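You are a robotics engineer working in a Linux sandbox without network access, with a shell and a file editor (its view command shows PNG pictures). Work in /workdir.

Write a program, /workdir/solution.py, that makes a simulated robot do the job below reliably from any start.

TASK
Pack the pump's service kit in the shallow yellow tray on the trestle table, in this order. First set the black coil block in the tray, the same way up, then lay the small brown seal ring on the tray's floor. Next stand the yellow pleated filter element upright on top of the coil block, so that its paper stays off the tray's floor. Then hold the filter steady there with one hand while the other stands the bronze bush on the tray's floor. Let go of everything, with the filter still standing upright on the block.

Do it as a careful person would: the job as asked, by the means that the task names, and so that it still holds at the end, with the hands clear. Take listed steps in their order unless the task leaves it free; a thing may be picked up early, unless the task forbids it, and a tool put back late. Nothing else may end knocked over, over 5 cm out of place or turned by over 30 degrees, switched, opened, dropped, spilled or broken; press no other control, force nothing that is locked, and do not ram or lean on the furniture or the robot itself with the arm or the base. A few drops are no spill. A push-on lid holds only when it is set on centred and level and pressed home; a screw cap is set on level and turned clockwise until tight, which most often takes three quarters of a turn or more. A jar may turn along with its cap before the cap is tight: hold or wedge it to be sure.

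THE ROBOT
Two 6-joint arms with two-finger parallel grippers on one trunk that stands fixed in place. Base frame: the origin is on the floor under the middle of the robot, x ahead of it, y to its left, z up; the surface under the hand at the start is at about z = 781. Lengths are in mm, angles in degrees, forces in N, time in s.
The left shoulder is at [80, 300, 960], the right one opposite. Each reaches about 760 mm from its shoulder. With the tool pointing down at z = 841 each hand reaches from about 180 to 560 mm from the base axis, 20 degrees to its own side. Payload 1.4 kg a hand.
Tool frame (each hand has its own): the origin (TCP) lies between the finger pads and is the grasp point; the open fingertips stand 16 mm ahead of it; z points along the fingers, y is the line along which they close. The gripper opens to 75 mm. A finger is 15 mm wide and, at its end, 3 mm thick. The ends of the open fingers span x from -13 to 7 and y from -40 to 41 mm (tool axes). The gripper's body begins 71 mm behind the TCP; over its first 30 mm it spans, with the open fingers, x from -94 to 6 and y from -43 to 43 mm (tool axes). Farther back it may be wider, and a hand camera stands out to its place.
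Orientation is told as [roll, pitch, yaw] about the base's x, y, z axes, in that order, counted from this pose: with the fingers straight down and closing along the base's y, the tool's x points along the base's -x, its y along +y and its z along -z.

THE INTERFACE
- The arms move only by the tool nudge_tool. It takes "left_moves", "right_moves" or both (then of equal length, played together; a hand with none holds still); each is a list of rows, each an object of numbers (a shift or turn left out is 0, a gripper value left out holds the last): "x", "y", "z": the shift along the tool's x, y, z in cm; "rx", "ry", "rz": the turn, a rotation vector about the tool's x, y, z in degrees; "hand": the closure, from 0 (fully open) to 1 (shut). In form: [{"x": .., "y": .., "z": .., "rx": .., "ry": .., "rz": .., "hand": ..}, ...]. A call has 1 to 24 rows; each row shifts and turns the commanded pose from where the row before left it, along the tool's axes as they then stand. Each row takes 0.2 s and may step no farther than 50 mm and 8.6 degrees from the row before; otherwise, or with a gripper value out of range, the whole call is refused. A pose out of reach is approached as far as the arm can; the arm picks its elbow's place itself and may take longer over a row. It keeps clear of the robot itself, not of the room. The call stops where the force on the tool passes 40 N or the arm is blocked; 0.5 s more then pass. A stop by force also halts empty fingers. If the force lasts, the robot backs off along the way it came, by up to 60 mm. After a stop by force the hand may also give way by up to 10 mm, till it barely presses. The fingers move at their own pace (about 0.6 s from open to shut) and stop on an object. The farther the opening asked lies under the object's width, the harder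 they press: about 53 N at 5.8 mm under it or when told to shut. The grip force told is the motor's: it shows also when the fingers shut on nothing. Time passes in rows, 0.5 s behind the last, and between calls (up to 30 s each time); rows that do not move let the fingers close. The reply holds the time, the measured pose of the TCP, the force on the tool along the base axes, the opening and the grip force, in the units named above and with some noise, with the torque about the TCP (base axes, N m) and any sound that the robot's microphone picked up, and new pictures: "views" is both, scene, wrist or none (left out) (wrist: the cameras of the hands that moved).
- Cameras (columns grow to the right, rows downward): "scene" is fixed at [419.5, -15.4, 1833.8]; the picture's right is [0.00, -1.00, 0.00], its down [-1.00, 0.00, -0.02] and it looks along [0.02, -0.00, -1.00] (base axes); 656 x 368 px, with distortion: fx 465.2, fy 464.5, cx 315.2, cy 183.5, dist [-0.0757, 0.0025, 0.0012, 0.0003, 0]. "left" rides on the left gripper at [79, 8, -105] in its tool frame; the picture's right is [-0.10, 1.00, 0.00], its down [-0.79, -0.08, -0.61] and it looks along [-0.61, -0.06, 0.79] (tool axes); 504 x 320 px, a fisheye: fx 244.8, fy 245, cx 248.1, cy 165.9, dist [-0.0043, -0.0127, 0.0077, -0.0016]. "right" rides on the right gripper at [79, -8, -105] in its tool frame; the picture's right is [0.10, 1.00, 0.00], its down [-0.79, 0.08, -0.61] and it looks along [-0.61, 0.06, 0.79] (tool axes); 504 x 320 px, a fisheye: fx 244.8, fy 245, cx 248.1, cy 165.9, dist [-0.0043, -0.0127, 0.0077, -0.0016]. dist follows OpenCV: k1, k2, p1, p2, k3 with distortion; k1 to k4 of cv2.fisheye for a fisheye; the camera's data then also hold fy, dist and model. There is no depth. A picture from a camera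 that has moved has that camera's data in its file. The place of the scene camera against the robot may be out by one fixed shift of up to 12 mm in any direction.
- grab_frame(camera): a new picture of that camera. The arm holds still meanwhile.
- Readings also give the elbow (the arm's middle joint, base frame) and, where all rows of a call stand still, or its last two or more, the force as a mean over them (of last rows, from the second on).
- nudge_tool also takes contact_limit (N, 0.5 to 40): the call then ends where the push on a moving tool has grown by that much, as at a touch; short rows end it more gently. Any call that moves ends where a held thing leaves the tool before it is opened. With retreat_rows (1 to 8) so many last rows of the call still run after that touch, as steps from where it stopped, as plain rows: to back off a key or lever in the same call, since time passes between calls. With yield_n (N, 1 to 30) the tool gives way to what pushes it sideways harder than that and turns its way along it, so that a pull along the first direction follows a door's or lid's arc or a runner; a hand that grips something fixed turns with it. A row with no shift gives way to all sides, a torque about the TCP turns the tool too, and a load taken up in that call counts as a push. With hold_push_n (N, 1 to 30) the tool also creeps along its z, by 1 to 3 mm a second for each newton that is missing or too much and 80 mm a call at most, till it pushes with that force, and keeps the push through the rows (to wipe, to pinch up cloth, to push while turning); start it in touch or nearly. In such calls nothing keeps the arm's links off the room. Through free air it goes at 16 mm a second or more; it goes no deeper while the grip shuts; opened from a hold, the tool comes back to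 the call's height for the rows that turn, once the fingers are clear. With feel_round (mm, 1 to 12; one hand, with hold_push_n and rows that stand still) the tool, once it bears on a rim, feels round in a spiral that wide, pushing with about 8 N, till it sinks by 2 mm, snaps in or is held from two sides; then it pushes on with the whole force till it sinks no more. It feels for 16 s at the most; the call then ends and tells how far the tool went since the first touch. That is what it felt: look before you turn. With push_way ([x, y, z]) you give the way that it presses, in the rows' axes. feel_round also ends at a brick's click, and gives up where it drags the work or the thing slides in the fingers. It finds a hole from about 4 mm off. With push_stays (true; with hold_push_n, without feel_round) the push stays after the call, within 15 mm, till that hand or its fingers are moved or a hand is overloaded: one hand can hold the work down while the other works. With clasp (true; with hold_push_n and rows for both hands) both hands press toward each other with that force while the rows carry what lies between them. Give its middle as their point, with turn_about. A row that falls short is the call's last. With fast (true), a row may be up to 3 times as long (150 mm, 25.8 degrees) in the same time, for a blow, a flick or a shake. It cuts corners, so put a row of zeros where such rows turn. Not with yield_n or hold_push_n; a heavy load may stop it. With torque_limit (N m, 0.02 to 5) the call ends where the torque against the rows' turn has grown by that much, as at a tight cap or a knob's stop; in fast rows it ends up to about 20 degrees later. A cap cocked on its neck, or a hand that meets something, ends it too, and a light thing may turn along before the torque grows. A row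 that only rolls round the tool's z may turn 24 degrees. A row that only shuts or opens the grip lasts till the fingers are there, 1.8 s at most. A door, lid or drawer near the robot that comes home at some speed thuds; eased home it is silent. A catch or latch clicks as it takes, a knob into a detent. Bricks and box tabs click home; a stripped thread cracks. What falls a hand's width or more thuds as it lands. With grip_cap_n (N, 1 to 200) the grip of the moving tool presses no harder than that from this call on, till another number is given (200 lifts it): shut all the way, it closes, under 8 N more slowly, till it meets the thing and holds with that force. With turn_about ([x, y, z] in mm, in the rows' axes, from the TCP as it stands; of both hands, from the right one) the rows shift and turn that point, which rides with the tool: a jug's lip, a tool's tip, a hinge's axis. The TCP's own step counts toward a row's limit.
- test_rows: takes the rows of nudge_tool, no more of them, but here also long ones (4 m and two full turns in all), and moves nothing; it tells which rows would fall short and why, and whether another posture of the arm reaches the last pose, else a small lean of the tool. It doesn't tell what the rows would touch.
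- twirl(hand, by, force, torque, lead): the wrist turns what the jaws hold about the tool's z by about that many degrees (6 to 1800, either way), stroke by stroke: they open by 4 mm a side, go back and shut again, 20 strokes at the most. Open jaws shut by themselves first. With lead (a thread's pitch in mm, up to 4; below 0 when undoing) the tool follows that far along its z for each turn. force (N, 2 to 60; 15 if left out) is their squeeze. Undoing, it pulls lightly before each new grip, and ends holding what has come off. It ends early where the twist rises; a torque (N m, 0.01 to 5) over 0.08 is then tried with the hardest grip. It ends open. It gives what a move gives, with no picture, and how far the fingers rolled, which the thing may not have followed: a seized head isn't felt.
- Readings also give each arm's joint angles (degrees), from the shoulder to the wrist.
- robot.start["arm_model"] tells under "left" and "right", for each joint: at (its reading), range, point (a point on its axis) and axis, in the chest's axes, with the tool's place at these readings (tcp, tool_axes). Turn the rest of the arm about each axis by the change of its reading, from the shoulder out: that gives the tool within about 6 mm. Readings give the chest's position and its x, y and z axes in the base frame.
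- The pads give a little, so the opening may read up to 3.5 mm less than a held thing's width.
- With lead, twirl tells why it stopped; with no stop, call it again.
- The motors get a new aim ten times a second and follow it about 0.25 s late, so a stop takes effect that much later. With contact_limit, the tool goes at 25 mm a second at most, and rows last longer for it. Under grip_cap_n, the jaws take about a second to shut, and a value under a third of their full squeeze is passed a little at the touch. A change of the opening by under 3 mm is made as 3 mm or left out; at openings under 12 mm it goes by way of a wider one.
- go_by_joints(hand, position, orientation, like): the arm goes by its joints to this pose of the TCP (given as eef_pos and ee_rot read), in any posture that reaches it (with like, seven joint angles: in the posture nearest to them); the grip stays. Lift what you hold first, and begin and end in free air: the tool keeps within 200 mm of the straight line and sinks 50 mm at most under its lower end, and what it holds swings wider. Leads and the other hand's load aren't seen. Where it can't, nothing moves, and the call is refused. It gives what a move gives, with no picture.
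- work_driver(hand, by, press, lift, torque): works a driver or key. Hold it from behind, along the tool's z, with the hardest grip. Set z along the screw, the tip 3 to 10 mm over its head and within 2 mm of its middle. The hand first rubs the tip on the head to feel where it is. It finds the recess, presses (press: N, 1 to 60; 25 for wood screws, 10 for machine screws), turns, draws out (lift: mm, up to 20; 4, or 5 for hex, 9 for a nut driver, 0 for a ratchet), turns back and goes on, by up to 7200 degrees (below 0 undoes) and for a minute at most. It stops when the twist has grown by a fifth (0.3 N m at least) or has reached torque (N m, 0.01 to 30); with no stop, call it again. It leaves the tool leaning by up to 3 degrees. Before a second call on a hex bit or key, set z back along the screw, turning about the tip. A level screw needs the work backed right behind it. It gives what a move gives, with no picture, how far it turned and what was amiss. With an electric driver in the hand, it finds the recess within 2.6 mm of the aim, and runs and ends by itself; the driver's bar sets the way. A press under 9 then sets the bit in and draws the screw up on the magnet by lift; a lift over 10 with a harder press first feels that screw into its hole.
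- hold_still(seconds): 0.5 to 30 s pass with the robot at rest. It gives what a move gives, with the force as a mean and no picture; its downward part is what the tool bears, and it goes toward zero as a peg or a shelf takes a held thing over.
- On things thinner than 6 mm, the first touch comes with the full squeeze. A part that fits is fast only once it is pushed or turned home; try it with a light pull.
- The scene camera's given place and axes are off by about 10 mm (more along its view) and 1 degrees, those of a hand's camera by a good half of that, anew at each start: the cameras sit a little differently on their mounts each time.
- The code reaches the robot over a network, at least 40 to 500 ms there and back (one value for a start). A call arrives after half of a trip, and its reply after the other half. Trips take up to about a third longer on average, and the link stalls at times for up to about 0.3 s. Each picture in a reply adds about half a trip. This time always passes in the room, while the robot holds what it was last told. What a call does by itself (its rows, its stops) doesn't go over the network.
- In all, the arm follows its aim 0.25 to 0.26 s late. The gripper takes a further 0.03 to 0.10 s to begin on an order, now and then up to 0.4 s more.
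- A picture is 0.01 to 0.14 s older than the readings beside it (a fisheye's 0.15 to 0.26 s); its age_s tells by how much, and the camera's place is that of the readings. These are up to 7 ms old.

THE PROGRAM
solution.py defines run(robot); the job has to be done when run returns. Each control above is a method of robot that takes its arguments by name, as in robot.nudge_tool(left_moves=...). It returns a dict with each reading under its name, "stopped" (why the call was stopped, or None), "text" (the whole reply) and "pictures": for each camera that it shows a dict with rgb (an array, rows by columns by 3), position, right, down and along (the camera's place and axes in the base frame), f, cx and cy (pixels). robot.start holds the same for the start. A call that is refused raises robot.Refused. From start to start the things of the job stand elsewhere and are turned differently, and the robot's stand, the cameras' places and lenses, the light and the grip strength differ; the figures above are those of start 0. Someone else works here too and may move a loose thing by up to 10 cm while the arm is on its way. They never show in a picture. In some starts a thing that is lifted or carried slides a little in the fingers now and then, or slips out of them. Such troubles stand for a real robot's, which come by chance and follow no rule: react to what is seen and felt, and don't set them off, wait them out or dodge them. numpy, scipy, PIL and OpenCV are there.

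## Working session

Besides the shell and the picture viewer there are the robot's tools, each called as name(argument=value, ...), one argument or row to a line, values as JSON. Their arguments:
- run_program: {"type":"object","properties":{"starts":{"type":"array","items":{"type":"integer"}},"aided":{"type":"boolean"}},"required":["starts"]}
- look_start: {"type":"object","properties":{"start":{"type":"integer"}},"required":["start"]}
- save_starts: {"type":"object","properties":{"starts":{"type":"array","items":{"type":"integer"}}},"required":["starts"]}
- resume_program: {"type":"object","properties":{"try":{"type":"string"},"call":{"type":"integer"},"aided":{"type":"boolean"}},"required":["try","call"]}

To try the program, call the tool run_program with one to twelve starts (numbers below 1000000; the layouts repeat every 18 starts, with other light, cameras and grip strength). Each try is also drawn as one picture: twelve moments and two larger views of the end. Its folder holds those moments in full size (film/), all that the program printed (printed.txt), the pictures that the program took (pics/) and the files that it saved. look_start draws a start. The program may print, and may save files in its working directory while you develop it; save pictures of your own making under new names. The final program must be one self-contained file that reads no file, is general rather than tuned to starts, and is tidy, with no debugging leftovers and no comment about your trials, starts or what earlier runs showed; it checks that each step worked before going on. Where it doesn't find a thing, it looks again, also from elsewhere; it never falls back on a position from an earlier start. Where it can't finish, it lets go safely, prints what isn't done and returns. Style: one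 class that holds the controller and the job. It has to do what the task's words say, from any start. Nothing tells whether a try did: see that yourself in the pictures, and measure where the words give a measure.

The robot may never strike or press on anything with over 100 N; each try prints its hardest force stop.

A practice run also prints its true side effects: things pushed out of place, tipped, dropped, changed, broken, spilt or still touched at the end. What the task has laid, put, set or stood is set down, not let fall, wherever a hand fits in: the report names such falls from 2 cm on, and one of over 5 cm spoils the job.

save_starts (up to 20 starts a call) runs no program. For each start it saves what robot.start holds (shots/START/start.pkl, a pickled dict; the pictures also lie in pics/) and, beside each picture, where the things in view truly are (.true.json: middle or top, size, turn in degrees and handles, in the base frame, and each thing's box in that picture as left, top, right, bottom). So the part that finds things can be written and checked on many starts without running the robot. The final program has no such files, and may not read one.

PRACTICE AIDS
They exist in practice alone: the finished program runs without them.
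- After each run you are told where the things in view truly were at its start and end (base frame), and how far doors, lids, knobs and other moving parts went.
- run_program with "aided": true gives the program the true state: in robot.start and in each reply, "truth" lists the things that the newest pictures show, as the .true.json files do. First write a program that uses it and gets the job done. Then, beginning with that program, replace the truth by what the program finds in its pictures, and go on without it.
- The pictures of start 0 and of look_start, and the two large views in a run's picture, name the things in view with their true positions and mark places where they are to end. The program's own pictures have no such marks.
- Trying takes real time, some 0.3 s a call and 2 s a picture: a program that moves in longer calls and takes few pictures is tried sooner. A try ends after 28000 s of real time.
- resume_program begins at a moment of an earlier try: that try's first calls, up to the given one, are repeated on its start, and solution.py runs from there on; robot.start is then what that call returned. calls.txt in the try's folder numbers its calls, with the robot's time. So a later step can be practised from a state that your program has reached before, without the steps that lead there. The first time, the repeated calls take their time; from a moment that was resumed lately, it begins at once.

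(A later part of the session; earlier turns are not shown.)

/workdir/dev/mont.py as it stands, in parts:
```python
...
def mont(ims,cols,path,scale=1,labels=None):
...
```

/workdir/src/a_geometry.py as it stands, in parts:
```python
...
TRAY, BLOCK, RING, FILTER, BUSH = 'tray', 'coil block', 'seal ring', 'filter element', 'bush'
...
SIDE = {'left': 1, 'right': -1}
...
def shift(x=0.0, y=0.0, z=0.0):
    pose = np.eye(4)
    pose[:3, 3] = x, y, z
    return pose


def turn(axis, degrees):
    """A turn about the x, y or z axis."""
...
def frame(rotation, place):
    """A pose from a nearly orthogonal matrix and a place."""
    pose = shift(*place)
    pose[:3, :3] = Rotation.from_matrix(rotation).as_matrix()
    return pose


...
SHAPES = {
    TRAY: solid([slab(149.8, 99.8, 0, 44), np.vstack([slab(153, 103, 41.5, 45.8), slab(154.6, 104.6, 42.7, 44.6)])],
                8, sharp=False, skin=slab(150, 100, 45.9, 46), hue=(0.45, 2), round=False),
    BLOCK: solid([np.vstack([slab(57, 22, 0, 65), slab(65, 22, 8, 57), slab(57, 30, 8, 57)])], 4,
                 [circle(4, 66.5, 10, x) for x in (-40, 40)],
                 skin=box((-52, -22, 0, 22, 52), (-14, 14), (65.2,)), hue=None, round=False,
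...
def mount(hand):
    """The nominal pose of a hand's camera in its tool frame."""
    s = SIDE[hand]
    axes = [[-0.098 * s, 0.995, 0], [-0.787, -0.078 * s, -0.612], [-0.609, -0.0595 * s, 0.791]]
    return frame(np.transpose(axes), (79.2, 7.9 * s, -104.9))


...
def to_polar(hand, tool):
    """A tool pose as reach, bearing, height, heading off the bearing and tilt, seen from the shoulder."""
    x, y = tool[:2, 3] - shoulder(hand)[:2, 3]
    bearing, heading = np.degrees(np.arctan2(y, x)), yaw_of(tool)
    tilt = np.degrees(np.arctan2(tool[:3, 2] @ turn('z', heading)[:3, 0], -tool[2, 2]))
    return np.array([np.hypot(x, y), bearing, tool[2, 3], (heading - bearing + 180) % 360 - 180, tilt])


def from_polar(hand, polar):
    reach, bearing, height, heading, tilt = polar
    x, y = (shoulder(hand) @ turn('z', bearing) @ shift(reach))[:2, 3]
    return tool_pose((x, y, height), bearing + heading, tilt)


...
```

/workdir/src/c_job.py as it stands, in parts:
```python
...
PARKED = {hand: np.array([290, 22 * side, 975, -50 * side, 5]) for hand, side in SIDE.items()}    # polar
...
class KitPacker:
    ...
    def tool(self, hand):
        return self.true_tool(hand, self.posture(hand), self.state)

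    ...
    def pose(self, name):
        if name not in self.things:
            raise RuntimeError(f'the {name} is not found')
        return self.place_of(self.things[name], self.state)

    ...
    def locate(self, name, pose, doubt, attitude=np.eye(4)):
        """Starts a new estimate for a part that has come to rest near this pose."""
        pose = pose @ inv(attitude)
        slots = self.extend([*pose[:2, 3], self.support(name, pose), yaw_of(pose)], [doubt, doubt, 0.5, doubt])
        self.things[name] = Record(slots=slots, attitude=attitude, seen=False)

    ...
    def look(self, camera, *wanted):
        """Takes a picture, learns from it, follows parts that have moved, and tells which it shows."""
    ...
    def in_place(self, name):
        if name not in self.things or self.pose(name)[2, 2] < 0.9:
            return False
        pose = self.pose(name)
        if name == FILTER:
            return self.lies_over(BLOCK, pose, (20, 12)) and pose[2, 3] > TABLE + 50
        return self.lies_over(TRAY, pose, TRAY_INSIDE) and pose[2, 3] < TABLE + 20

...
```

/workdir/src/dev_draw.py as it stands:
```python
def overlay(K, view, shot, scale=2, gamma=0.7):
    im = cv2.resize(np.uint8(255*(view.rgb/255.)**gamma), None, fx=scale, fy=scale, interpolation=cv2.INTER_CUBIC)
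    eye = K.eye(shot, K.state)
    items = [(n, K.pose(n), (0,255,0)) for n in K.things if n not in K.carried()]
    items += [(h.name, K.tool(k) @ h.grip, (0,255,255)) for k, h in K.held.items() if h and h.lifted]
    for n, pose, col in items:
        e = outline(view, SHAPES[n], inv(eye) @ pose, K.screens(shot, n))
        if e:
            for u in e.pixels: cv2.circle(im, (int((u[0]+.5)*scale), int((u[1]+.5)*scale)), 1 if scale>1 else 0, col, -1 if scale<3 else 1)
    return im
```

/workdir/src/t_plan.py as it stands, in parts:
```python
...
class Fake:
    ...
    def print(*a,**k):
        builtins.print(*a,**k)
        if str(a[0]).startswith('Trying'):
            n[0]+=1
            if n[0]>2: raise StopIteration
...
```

View /workdir/runs/009_start102/film.png

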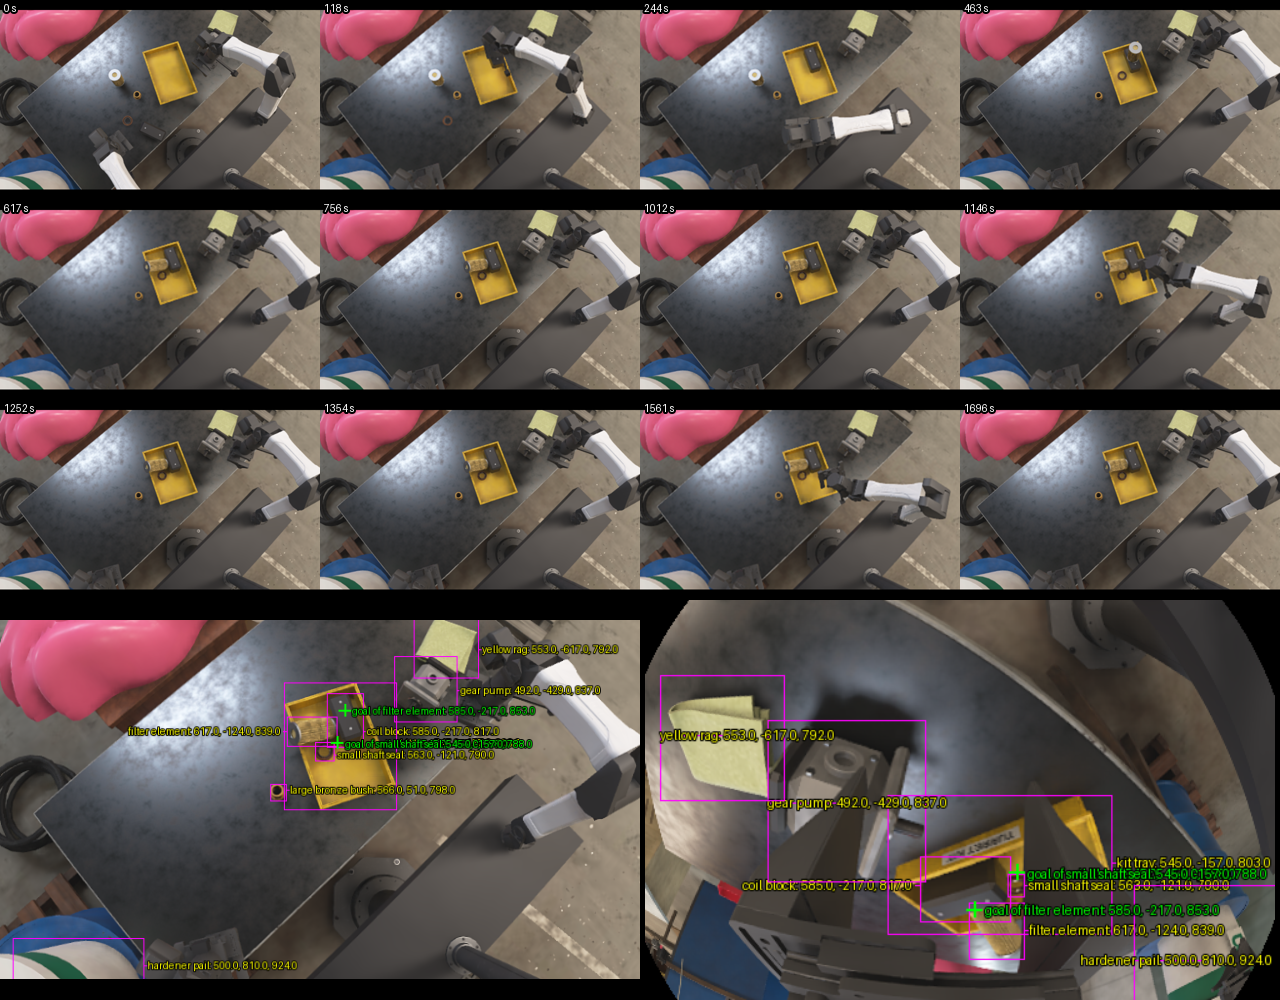

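View /workdir/runs/009_start107/film.png

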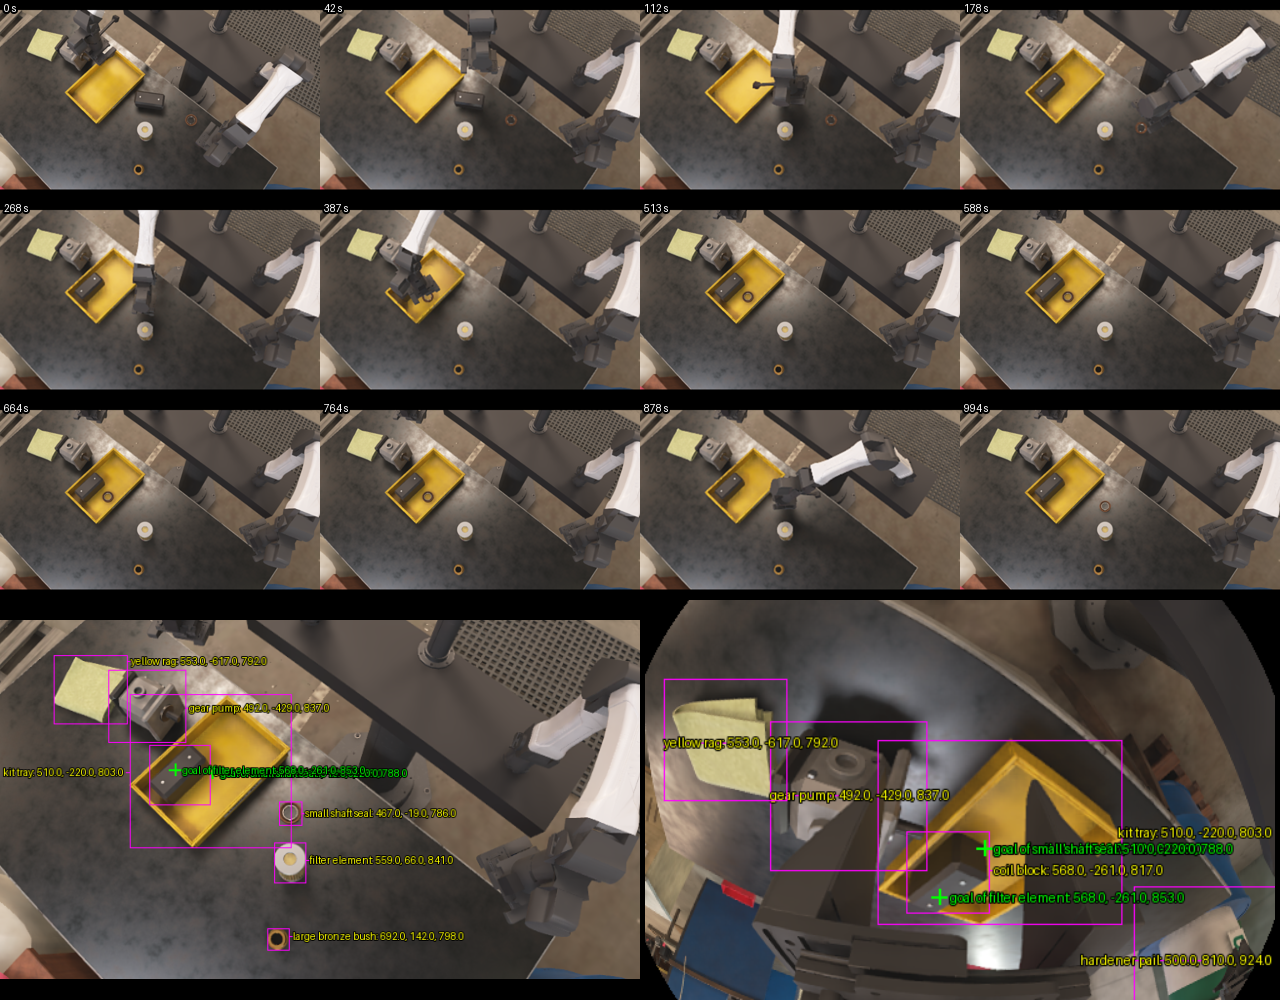

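```bash
cd /workdir/runs/009_start102; ls; ls pics | wc -l; ls pics | head -8; head -c 1500 calls.txt; cat /tmp/tp_all.txt | head -5; pgrep -f t_plan | wc -l
```

```text
calls.txt
film
film.png
pics
printed.txt
solution.py
380
000_left.json
000_left.png
000_right.json
000_right.png
000_scene.json
000_scene.png
007_scene.json
007_scene.png
1 2.2 s nudge_tool
2 5.5 s nudge_tool
3 7.7 s nudge_tool
4 10.9 s nudge_tool
5 11.0 s grab_frame
6 15.4 s nudge_tool
7 19.2 s nudge_tool
8 19.3 s grab_frame
9 23.4 s nudge_tool
10 24.8 s nudge_tool
11 24.9 s grab_frame
12 29.9 s nudge_tool
13 30.0 s grab_frame
14 34.5 s nudge_tool
15 36.0 s nudge_tool
16 37.4 s nudge_tool
17 42.0 s nudge_tool
18 42.1 s grab_frame
19 45.9 s nudge_tool
20 46.0 s grab_frame
21 51.3 s nudge_tool
22 51.4 s grab_frame
23 57.6 s nudge_tool
24 58.8 s nudge_tool
25 60.2 s nudge_tool
26 60.4 s grab_frame
27 91.9 s nudge_tool
28 93.8 s nudge_tool
29 93.9 s grab_frame
30 96.9 s nudge_tool
31 97.1 s grab_frame
32 99.8 s nudge_tool
33 99.9 s grab_frame
34 102.6 s nudge_tool
35 102.7 s grab_frame
36 105.2 s nudge_tool
37 109.6 s nudge_tool
38 109.7 s grab_frame
39 112.3 s nudge_tool
40 117.6 s nudge_tool
41 117.7 s grab_frame
42 120.0 s nudge_tool
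43 120.1 s grab_frame
44 120.7 s grab_frame
45 123.1 s nudge_tool
46 123.2 s grab_frame
47 126.0 s nudge_tool
48 127.4 s nudge_tool
49 128.8 s nudge_tool
50 131.4 s nudge_tool
51 133.2 s nudge_tool
52 135.6 s nudge_tool
53 135.7 s grab_frame
54 138.8 s nudge_tool
55 143.6 s nudge_tool
56 143.8 s grab_frame
57 150.5 s nudge_tool
58 154.4 s nudge_tool
59 154.4 s grab_frame
60 157.8 s nudge_tool
61 157.8 s grab_frame
62 161.1 s nudge_tool
63 161.2 s grab_frame
64 164.1 s nudge_tool
65 164.2 s grab_frame
66 168.7 s nudge_tool
67 170.9 s nudge_tool
68 171.0 s grab_frame
69 173.3 s nudge_tool
70 175.9 s nudge_tool
71 17moved seal ring [542. 228.] 25 R:coil r489 h-36 t20 > r512 h-11 [ 64. -38.] | L:seal r483 h0 t20 > r390 h0 RELAY | R:seal r485 h0 t20 > r501 h60 [30. 40.] | R:filt r528 h15 t30 > r510 h0 [ 61. -38.] | R:filt r509 h44 t44L:bush r661 h0 t50 > r582 h-15 [-59.  13.] |  > r509 h44 [ 60. -38.] | The kit is packed.
[83s] moved tray [ 511. -191.] 27 L:coil r507 h-15 t20 > r481 h37 RELAY | R:coil r489 h-39 t20 > r519 h-7 [ 64. -38.] | R:seal r563 h0 t30 > r393 h-45 [-60. -40.] | R:filt r715 h0 t67 > r516 h0 [ 61. -38.] | R:filt r515 h44 t44L:bush r587 h0 t38 > r595 h-30 [-59.  39.] |  > r515 h44 [ 59. -38.] | The kit is packed.
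[60s] moved bush [524. 222.] 29 R:coil r560 h31 t30 > r480 h-19 [-55. -36.] | R:seal r586 h0 t44 > r627 h-30 [88. 15.] | L:filt r593 h14 t55 > r638 h0 [-59. -38.] | R:filt r476 h59 t50L:bush r465 h0 t44 > r584 h-45 [-59.  40.] |  > r476 h59 [-60. -38.] | The kit is packed.
[42s] moved seal ring [606. 326.] 31 R:coil r499 h-46 t20 > r526 h-7 [ 64. -38.] | L:seal r542 h0 t20 > r481 h0 RELAY | R:seal r528 h0 t20 > r483 h60 [-0. 55.] | L:filt r676 h14 t67 > r701 h0 [ 61. -39.] | R:filt r523 h44 t38L:bush r497 h0 t30 > r546 h-45 [-88.  39.] |  > r523 h44 [ 60. -38.] | The kit is packed.
[233s] moved bush [570. 164.] 33 R:coil r512 h-12 t20 > r444 h-2 [ 64. -38.] | L:seal r453 h0 t20 > r498 h0 RELAY | R:seal r510 h0 t20 > r421 h75 [30. 40.] | R:filt r660 h-14 t55 > r442 h0 [ 61. -38.] | R:filt r441 h29 t30L:bush r525 h0 t30 > r557 h-30 [-60.  54.] |  > r441 h29 [ 60. -38.] | The kit is packed.
0
```

```bash
cd /workdir/runs/009_start102; cat ../../dev/mont.py | head -20; awk '$2>330 && $2<560' calls.txt | awk '{printf "%s:%s%s ", $1,$2,($4=="grab_frame"?"G":"")}'; echo; ls pics/*.png | sed 's/pics.//;s/.png//' | tr '\n' ' ' | cut -c1-1100; echo; cat pics/007_scene.json | head -c 700; cat /tmp/tp_all.txt | grep -c packed; grep -n "Trying\|Not done\|Error" /tmp/tp_all.txt | cut -c1-330
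```

```text
from PIL import Image, ImageDraw
import numpy as np
def mont(ims,cols,path,scale=1,labels=None):
    ims=[Image.fromarray(np.ascontiguousarray(i)) if isinstance(i,np.ndarray) else i for i in ims]
    if scale!=1: ims=[i.resize((int(i.width*scale),int(i.height*scale)),Image.BICUBIC) for i in ims]
    w=max(i.width for i in ims);h=max(i.height for i in ims)
    W=Image.new('RGB',(w*cols,h*((len(ims)+cols-1)//cols)))
    for k,i in enumerate(ims):
        W.paste(i,((k%cols)*w,(k//cols)*h))
        if labels: ImageDraw.Draw(W).text(((k%cols)*w+3,(k//cols)*h+3),str(labels[k]),fill=(0,255,0))
    W.save(path)
141:331.6 142:331.7G 143:336.6 144:336.7G 145:341.9 146:341.9G 147:347.3 148:350.1 149:350.2G 150:353.6 151:357.3 152:357.4G 153:361.1 154:361.2G 155:363.1G 156:366.6 157:368.0 158:368.1G 159:373.2 160:375.1 161:376.3 162:377.7 163:380.1 164:380.2G 165:385.4 166:389.6 167:389.7G 168:395.2 169:400.7 170:401.7 171:401.8G 172:405.8 173:405.9G 174:411.1 175:411.2G 176:416.7 177:416.8G 178:422.9 179:425.5 180:425.6G 181:429.1 182:433.6 183:433.7G 184:435.8G 185:439.9 186:440.0G 187:444.9 188:446.4 189:447.8 190:449.6 191:452.0 192:452.1G 193:456.8 194:461.1 195:462.7 196:462.8G 197:471.8 198:471.9G 199:474.7 200:474.8G 201:478.4 202:483.6 203:483.7G 204:487.2G 205:492.5 206:496.5 207:496.7G 208:501.9 209:502.0G 210:509.7 211:509.8G 212:516.6 213:518.0 214:519.4 215:523.2 216:523.4G 217:530.9 218:532.3 219:536.6 220:536.7G 221:541.0 222:541.1G 223:546.1 224:550.1 225:550.2G 226:553.4G 227:558.3 
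000_left 000_right 000_scene 007_scene 011_left 015_left 018_left 025_right 027_right 030_right 035_scene 039_right 041_right 044_right 047_right 051_right 055_right 057_scene 058_right 060_right 069_right 073_scene 077_left 079_left 081_left 084_left 087_left 092_scene 093_left 095_left 103_left 107_scene 112_right 114_right 116_right 121_scene 125_right 127_right 129_right 133_right 136_right 140_right 142_scene 145_right 149_right 161_right 165_scene 169_left 172_left 174_left 176_left 180_left 183_left 185_scene 186_left 189_left 195_left 199_scene 203_right 205_right 208_right 210_right 213_right 217_scene 218_right 220_right 226_right 231_scene 233_right 235_right 238_scene 239_scene 242_left 244_left 246_left 252_right 256_right 258_right 262_scene 263_scene 266_left 268_left 270_left 276_right 280_right 282_right 286_scene 287_scene 290_left 292_left 294_left 300_right 304_right 306_right 309_scene 310_scene 313_left 315_left 317_left 321_right 326_right 328_right 331_scene 332_scene 335_left 337_left 339_left 344_right 349_right 351_right 354_scene 355_scene 358_left 360_lef

{"position": [356.6, 137.3, 1813.2], "right": [-0.6889, -0.7249, 0.0], "down": [-0.7146, 0.679, -0.1682], "along": [0.122, -0.1159, -0.9857], "f": 388.9, "cx": 315.2, "cy": 183.5, "fy": 388.2, "dist": [-0.0757, 0.0025, 0.0012, 0.0003, 0], "model": "radial", "age_s": 0.059}40
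```

```bash
cd /workdir/runs/009_start102; cat > /tmp/m.py <<'E'
import sys,glob
sys.path.insert(0,'/workdir/dev')
from mont import *
d=sys.argv[1]; ims=[]; labs=[]
for n in sys.argv[2:]:
    f=glob.glob(f'/workdir/runs/{d}/pics/{int(n):03d}_*.png')[0]; im=Image.open(f).convert('RGB'); im=Image.fromarray(np.uint8(255*(np.array(im)/255)**.75))
    if 'scene' in f: im=im.crop((76,24,580,344))
    ims.append(im); labs.append(f.split('/')[-1])
mont(ims,3,'/tmp/m.png',1,labs)
E
python /tmp/m.py 009_start102 199 203 205 208 210 213 217 218 220 226 231 233
```

```text
(no output)
```

View /tmp/m.png

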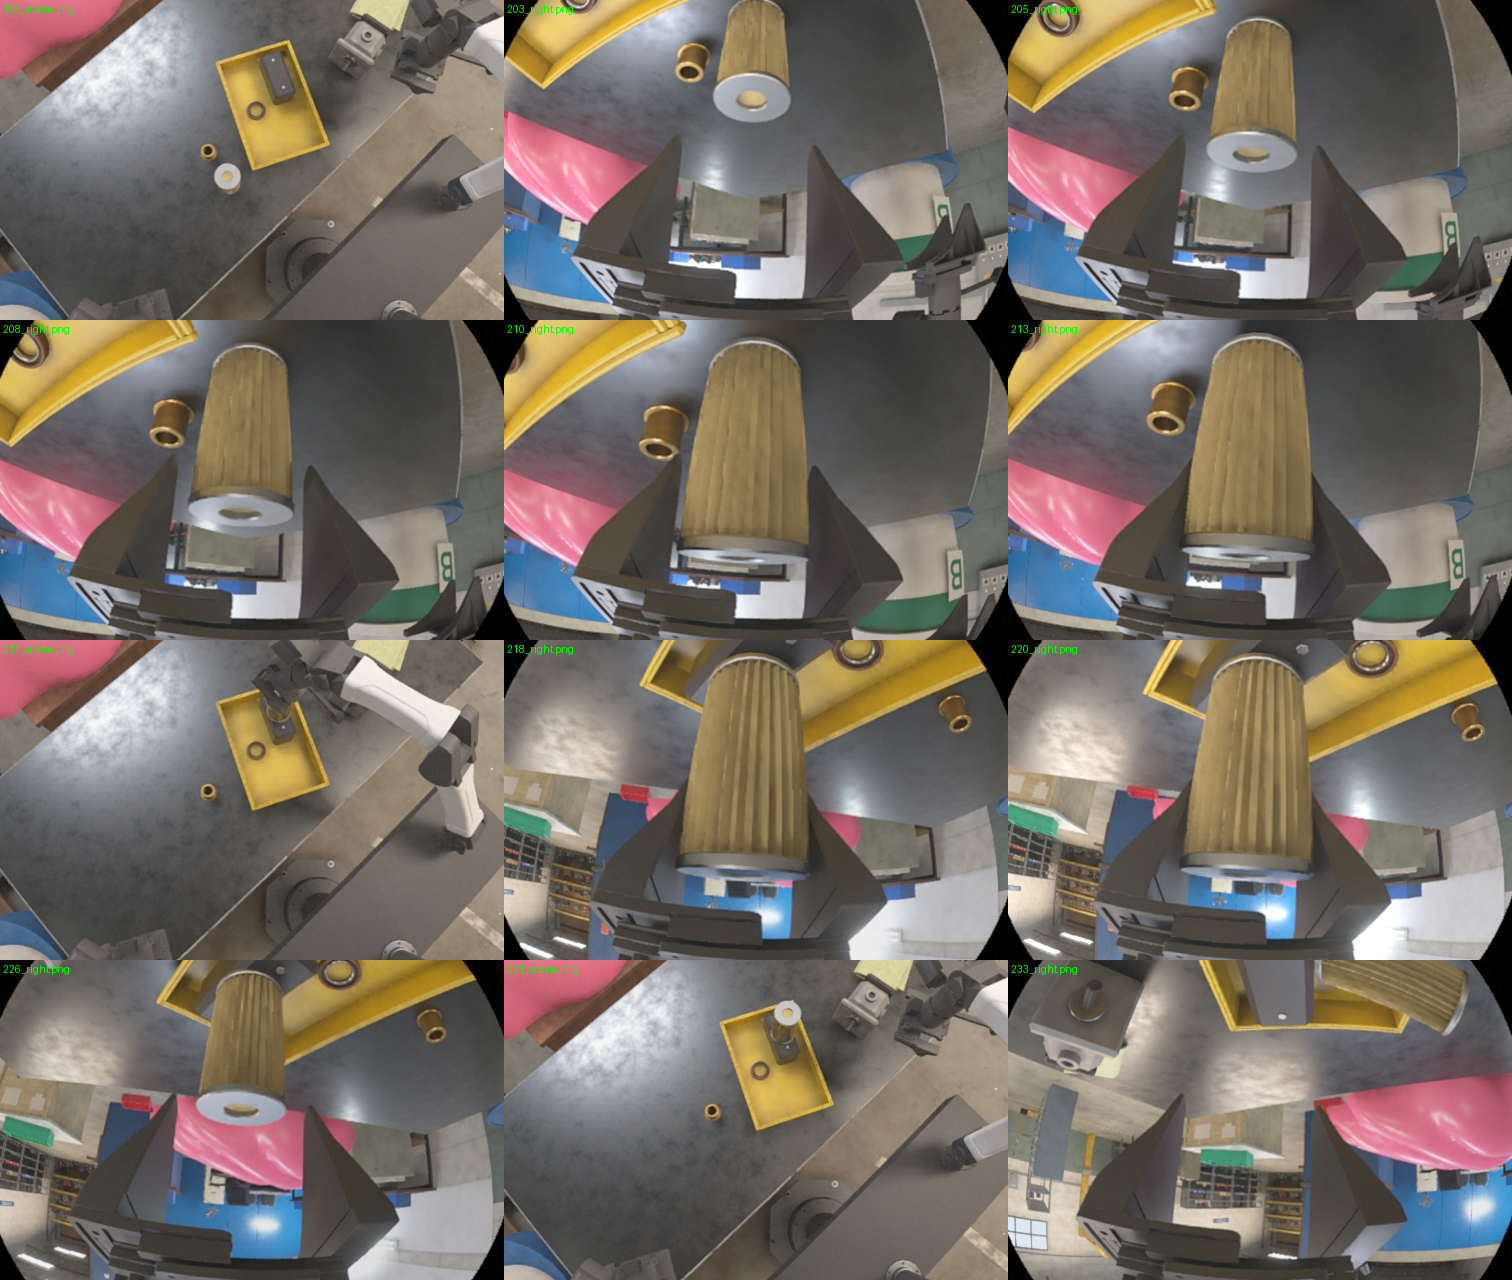

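```bash
cd /workdir/src; cat > t_off.py <<'E'
import sys,pickle,json,glob,time
exec(open('a_geometry.py').read()+open('b_vision.py').read()+open('c_job.py').read()+open('dev_draw.py').read())
np.set_printoptions(precision=1,suppress=True,linewidth=200)
class Off:
    """feeds saved pictures of a run"""
    class Refused(Exception): pass
    def __init__(s,run):
        s.run=run; s.start={}
        for h in SIDE: s.start.update(s.reading(h,from_polar(h,PARKED[h])))
    def reading(s,h,T,op=75): return {h+'_eef_pos':T[:3,3],h+'_ee_rot':Rotation.from_matrix(T[:3,:3]@np.diag([-1,1,-1])).as_euler('xyz',degrees=True),h+'_opening':op}
    def load(s,n,op=75):
        f=glob.glob(f'../runs/{s.run}/pics/{n:03d}_*.png')[0]; cam=f.split('_')[-1][:-4]; j=json.load(open(f[:-4]+'.json'))
        s.r={**s.start,'pictures':{cam:{**j,'rgb':cv2.imread(f)[...,::-1].copy()}}}
        if cam!='scene': s.r.update(s.reading(cam,frame(np.transpose([j['right'],j['down'],j['along']]),j['position'])@inv(mount(cam)),op))
        return cam
    def grab_frame(s,camera): return s.r
class Loud(KitPacker):
    def expect(s,view,shot,name):
        f=super().expect(view,shot,name); s.last[name]=f; s.view,s.shot=view,shot; return f
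    def record(s,shot,thing,fit):
        s.rec[([k for k,v in s.things.items() if v is thing]+['fing'])[0]]=fit; super().record(shot,thing,fit)
    def see(s,n,*wanted,op=75,quiet=False):
        cam=s.robot.load(n,op); s.last={}; s.rec={}; old=dict(s.things); seen=s.look(cam,*wanted)
        if not quiet: print(n,cam,' | '.join('%s exp %s%s'%(k[:4],'%.2f/%.1f%s'%(s.last[k].score,s.last[k].share,'' if s.last[k].in_place else ' OFF') if s.last.get(k) else '-',' NEW %.2f %s'%(s.rec[k].score,s.pose(k)[:3,3]) if old.get(k) is not s.things[k] else '' if k in seen else ' unseen') for k in s.things),flush=True)
        return seen
E
cat > /tmp/o1.py <<'E'
exec(open('t_off.py').read())
K=Loud(Off('009_start102'))
K.see(7,*SHAPES)
for n in (11,15,18,25,27,30): K.see(n,quiet=True)
K.see(35,*SHAPES)
T=K.pose(TRAY); bias=T[:3,3]-(545,-157,781); print(bias)
K.locate(BLOCK,shift(*bias)@shift(585,-217,785)@turn('z',156),3); K.locate(RING,shift(*bias)@shift(563,-121,785),3); K.things.pop(FILTER)
K.see(199,*SHAPES)
for n in (203,205): K.see(n,FILTER)
K.locate(FILTER,K.pose(BLOCK)@shift(z=65),4)
K.see(226,FILTER); print(K.pose(FILTER)[:3,3],K.pose(BLOCK)[:3,3])
K.see(231,*SHAPES); print(K.pose(FILTER)[:3,3],K.in_place(FILTER))
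cv2.imwrite('/tmp/o.png',overlay(K,K.view,K.shot,4)[:600,1200:2000,::-1])
for n in (233,235): K.see(n); print(K.tool('right')[:3,3],to_polar('right',K.tool('right')))
E
export OMP_NUM_THREADS=1; python /tmp/o1.py
```

```text
7 scene tray exp - NEW 0.93 [ 534.1 -140.1  781. ] | filt exp - NEW 0.77 [696.2  89.7 781. ] | coil exp - NEW 0.52 [366.5 143.8 781. ] | seal exp - NEW 0.71 [498.9 200.9 781. ] | bush exp - NEW 0.71 [567.1  70.6 781. ]
35 scene tray exp 0.93/1.0 | filt exp 0.77/1.0 | coil exp 0.52/1.0 | seal exp 0.72/1.0 | bush exp 0.70/1.0
[2.6 1.2 0.1]
199 scene tray exp 0.93/1.0 | coil exp 0.69/1.0 | seal exp 0.52/1.0 | bush exp 0.47/1.0 NEW 0.72 [569.5  51.5 781. ] | filt exp - NEW 0.86 [473.7  66.1 781. ]
203 right tray exp 0.85/0.2 | coil exp - unseen | seal exp 0.76/0.3 | bush exp 0.75/1.0 | filt exp 0.83/0.9
205 right tray exp 0.87/0.3 | coil exp - unseen | seal exp 0.79/0.4 | bush exp 0.69/1.0 | filt exp 0.82/1.0
226 right tray exp 0.87/0.3 | coil exp 0.71/0.3 | seal exp 0.82/0.5 | bush exp 0.74/1.0 | filt exp 0.80/1.0
[ 588.8 -216.7  850.1] [ 587.8 -215.6  785. ]
231 scene tray exp 0.92/0.9 | coil exp 0.49/0.8 | seal exp 0.53/1.0 | bush exp 0.72/1.0 | filt exp 0.65/0.9 NEW 0.73 [ 603.7 -241.9  785. ]
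[ 603.7 -241.9  785. ] False
233 right tray exp 0.51/0.3 | coil exp 0.75/0.2 | seal exp - unseen | bush exp - unseen | filt exp 0.04/0.6 unseen
[ 567.  -215.8  973.6] [513.9   9.4 973.6 -48.5  37.7]
235 right tray exp 0.51/0.3 | coil exp 0.76/0.3 | seal exp - unseen | bush exp - unseen | filt exp 0.11/0.6 unseen
[ 570.4 -213.4  945.3] [517.7   9.6 945.3 -48.5  37.8]
```

View /tmp/o.png

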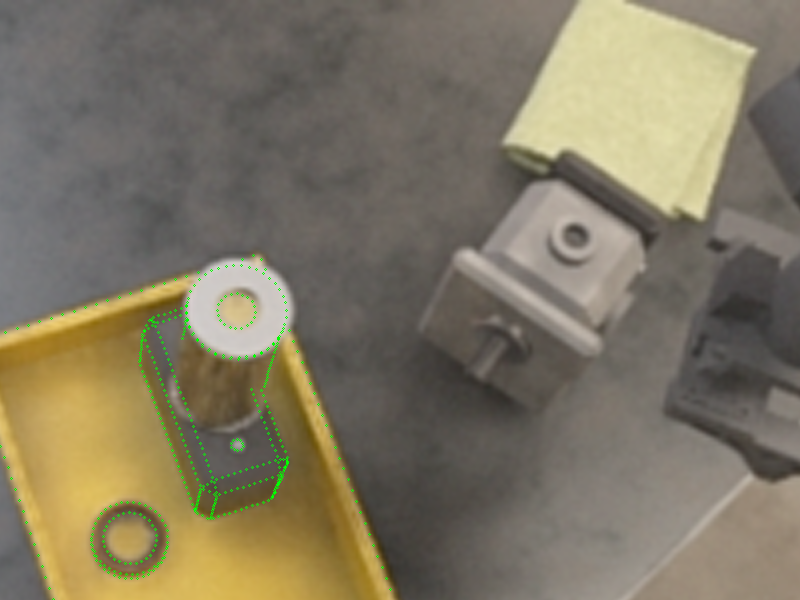

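```bash
cd /workdir/runs/009_start107; ls pics/*.png | sed 's/pics.//;s/.png//;s/_left/L/;s/_right/R/;s/_scene/S/' | tr '\n' ' ' | cut -c1-900; echo; awk '$4=="grab_frame"{printf "%d:%d ", $1,$2}' calls.txt | cut -c1-900; sed -n '/GRASP left filter/,/down at/p' ../007_start30/out.txt | head -40 | cut -c1-140 | tail -26
```

```text
000L 000R 000S 007S 011L 015L 018L 025R 029R 031R 037S 040R 042R 045R 047R 051R 057R 059S 060R 062R 071R 075S 079L 081L 083L 087S 090L 092L 094L 097L 100L 104L 106S 107L 109L 117L 121S 124R 127R 129R 131R 135R 138R 143R 146S 148R 150R 153R 155R 159S 161R 163R 166R 168R 171S 173R 175R 178R 180R 183S 185R 187R 190R 192R 195S 197R 199R 201R 204R 207S 209R 211R 213R 217R 220S 222R 224R 226R 228R 233S 235R 237R 239R 242R 246S 248R 250R 252R 254R 258S 260R 262R 264R 266R 271S 273R 275R 277R 279R 283S 285R 287R 289R 291R 295S 297R 299R 302S 304R 306R 308R 310R 313R 316R 319S 320R 322R 329R 332S 335L 337L 339L 341L 344L 349S 350L 354L 361L 364S 367L 369L 371L 373L 376L 379S 380L 382L 389L 

5:10 8:19 11:25 13:30 18:42 21:47 23:52 27:61 29:93 31:97 33:99 35:102 38:109 42:119 44:121 45:122 47:124 54:137 57:144 60:153 62:157 64:160 67:168 69:178 71:182 73:187 75:191 78:199 81:206 83:209 84:211 86:214 93:225 96:236 99:248 101:252 103:257 105:261 108:268 111:276 115:285 118:294 120:304 122:309 124:314 126:319 129:329 131:340 133:346 135:351 137:356 140:366 142:377 144:382 146:387 148:392 151:401 153:412 155:418 157:423 159:428 162:438 164:449 166:455 168:460 170:465 173:475 175:486 177:491 179:496 182:503 185:513 187:524 189:529 191:534 193:539 197:550 199:561 201:566 203:571 206:578 209:587 211:597 213:603 215:608 217:614 220:623 222:635 224:641 226:646 228:652 232:663 234:674 236:680 238:685 240:691 243:701 245:712 247:718 249:725 251:731 254:740 256:749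 258:755 261:764 263:773 265:778 267:783 269:788 272:796 275:802 277:806 278:809 280:812 287:823 290:833 293:846 295:851 297:
        filter element [716.7  73.1 781.3]  err[11.7 -1.9  0.5]
    #118 t292 l 6 rows [715.9  76.3 851.2] F [-11.4   3.5   0.5] op 74.4 0.0  
         miss [-0.2  0.3 -2.6] [-0.1  0.1 -0. ]
    #119 look left want ['filt']: tray 0.73, filt 0.67  (1.7s)
        filter element [716.1  73.3 781.3]  err[11.1 -1.7  0.6]
    #120 t297 l 4 rows [716.7  75.2 850.9] F [-2.6  0.6  0.8] op 58.9 16.4 {'grip_cap_n': 20} 
  gripped at [695.4 -19.1 857.8  -0.   59.8] TCP in part [ 1.3 -0.  76.5]
    #121 t298 l 5 rows [717.   75.3 852. ] F [ 1.3 -0.4 -0.6] op 58.9 16.2  
      TRUTH moved filter element [705.0, 75.0, 841.0] -> [703.0, 76.0, 858.0] tilt 1
    #122 t302 l 9 rows [715.6  74.9 869.7] F [ 1.6 -0.3 -3.4] op 58.9 16.4  
         miss [-1.5 -0.4 -7.5] [0.1 0.6 0. ]
      in hand: change [-3.2  0.1  1. ] [-0.1  2.5  0. ] err[10.7 -3.4  2. ] TILT 1 tilt 3.0
    #123 look left want []: tray 0.76  (0.5s)
SET DOWN left
      TRUTH moved filter element [703.0, 76.0, 858.0] -> [700.0, 77.0, 889.0] tilt 2
    #124 t305 l 6 rows [712.8  77.  897.7] F [ 6.3 -2.  -1.6] op 58.9 16.3  
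         miss [ -2.5   1.7 -18.6] [ 0.   1.8 -0. ]
      TRUTH moved filter element [700.0, 77.0, 889.0] -> [465.0, 70.0, 906.0] tilt 3
      TRUTH moved bush [575.0, 54.0, 798.0] -> [546.0, 43.0, 798.0] tilt 0
    #125 t308 l 15 rows [471.9  69.7 916.2] F [ 4.5 -2.4 -1.8] op 58.9 16.4  
         miss [ 2.5 -1.9  2.4] [-0.3 -0.8  0.1]
      TRUTH moved filter element [465.0, 70.0, 906.0] -> [463.0, 72.0, 862.0] tilt 3
    #126 t310 l 5 rows [469.   71.5 872.7] F [-0.9  0.   0.6] op 58.9 16.4  
         miss [ 0.2  0.3 -1. ] [ 0.1 -0.2  0.3]
    #127 look scene want []: tray 0.93, coil 0.73, seal 0.44, bush 0.68  (1.0s)
        bush [553.3  42.6 781. ] NEW err[ 7.3 -0.4  0.3]
```

```bash
python /tmp/m.py 009_start107 131 135 138 143 146 148 150 153 155 159 161 168
```

```text
(no output)
```

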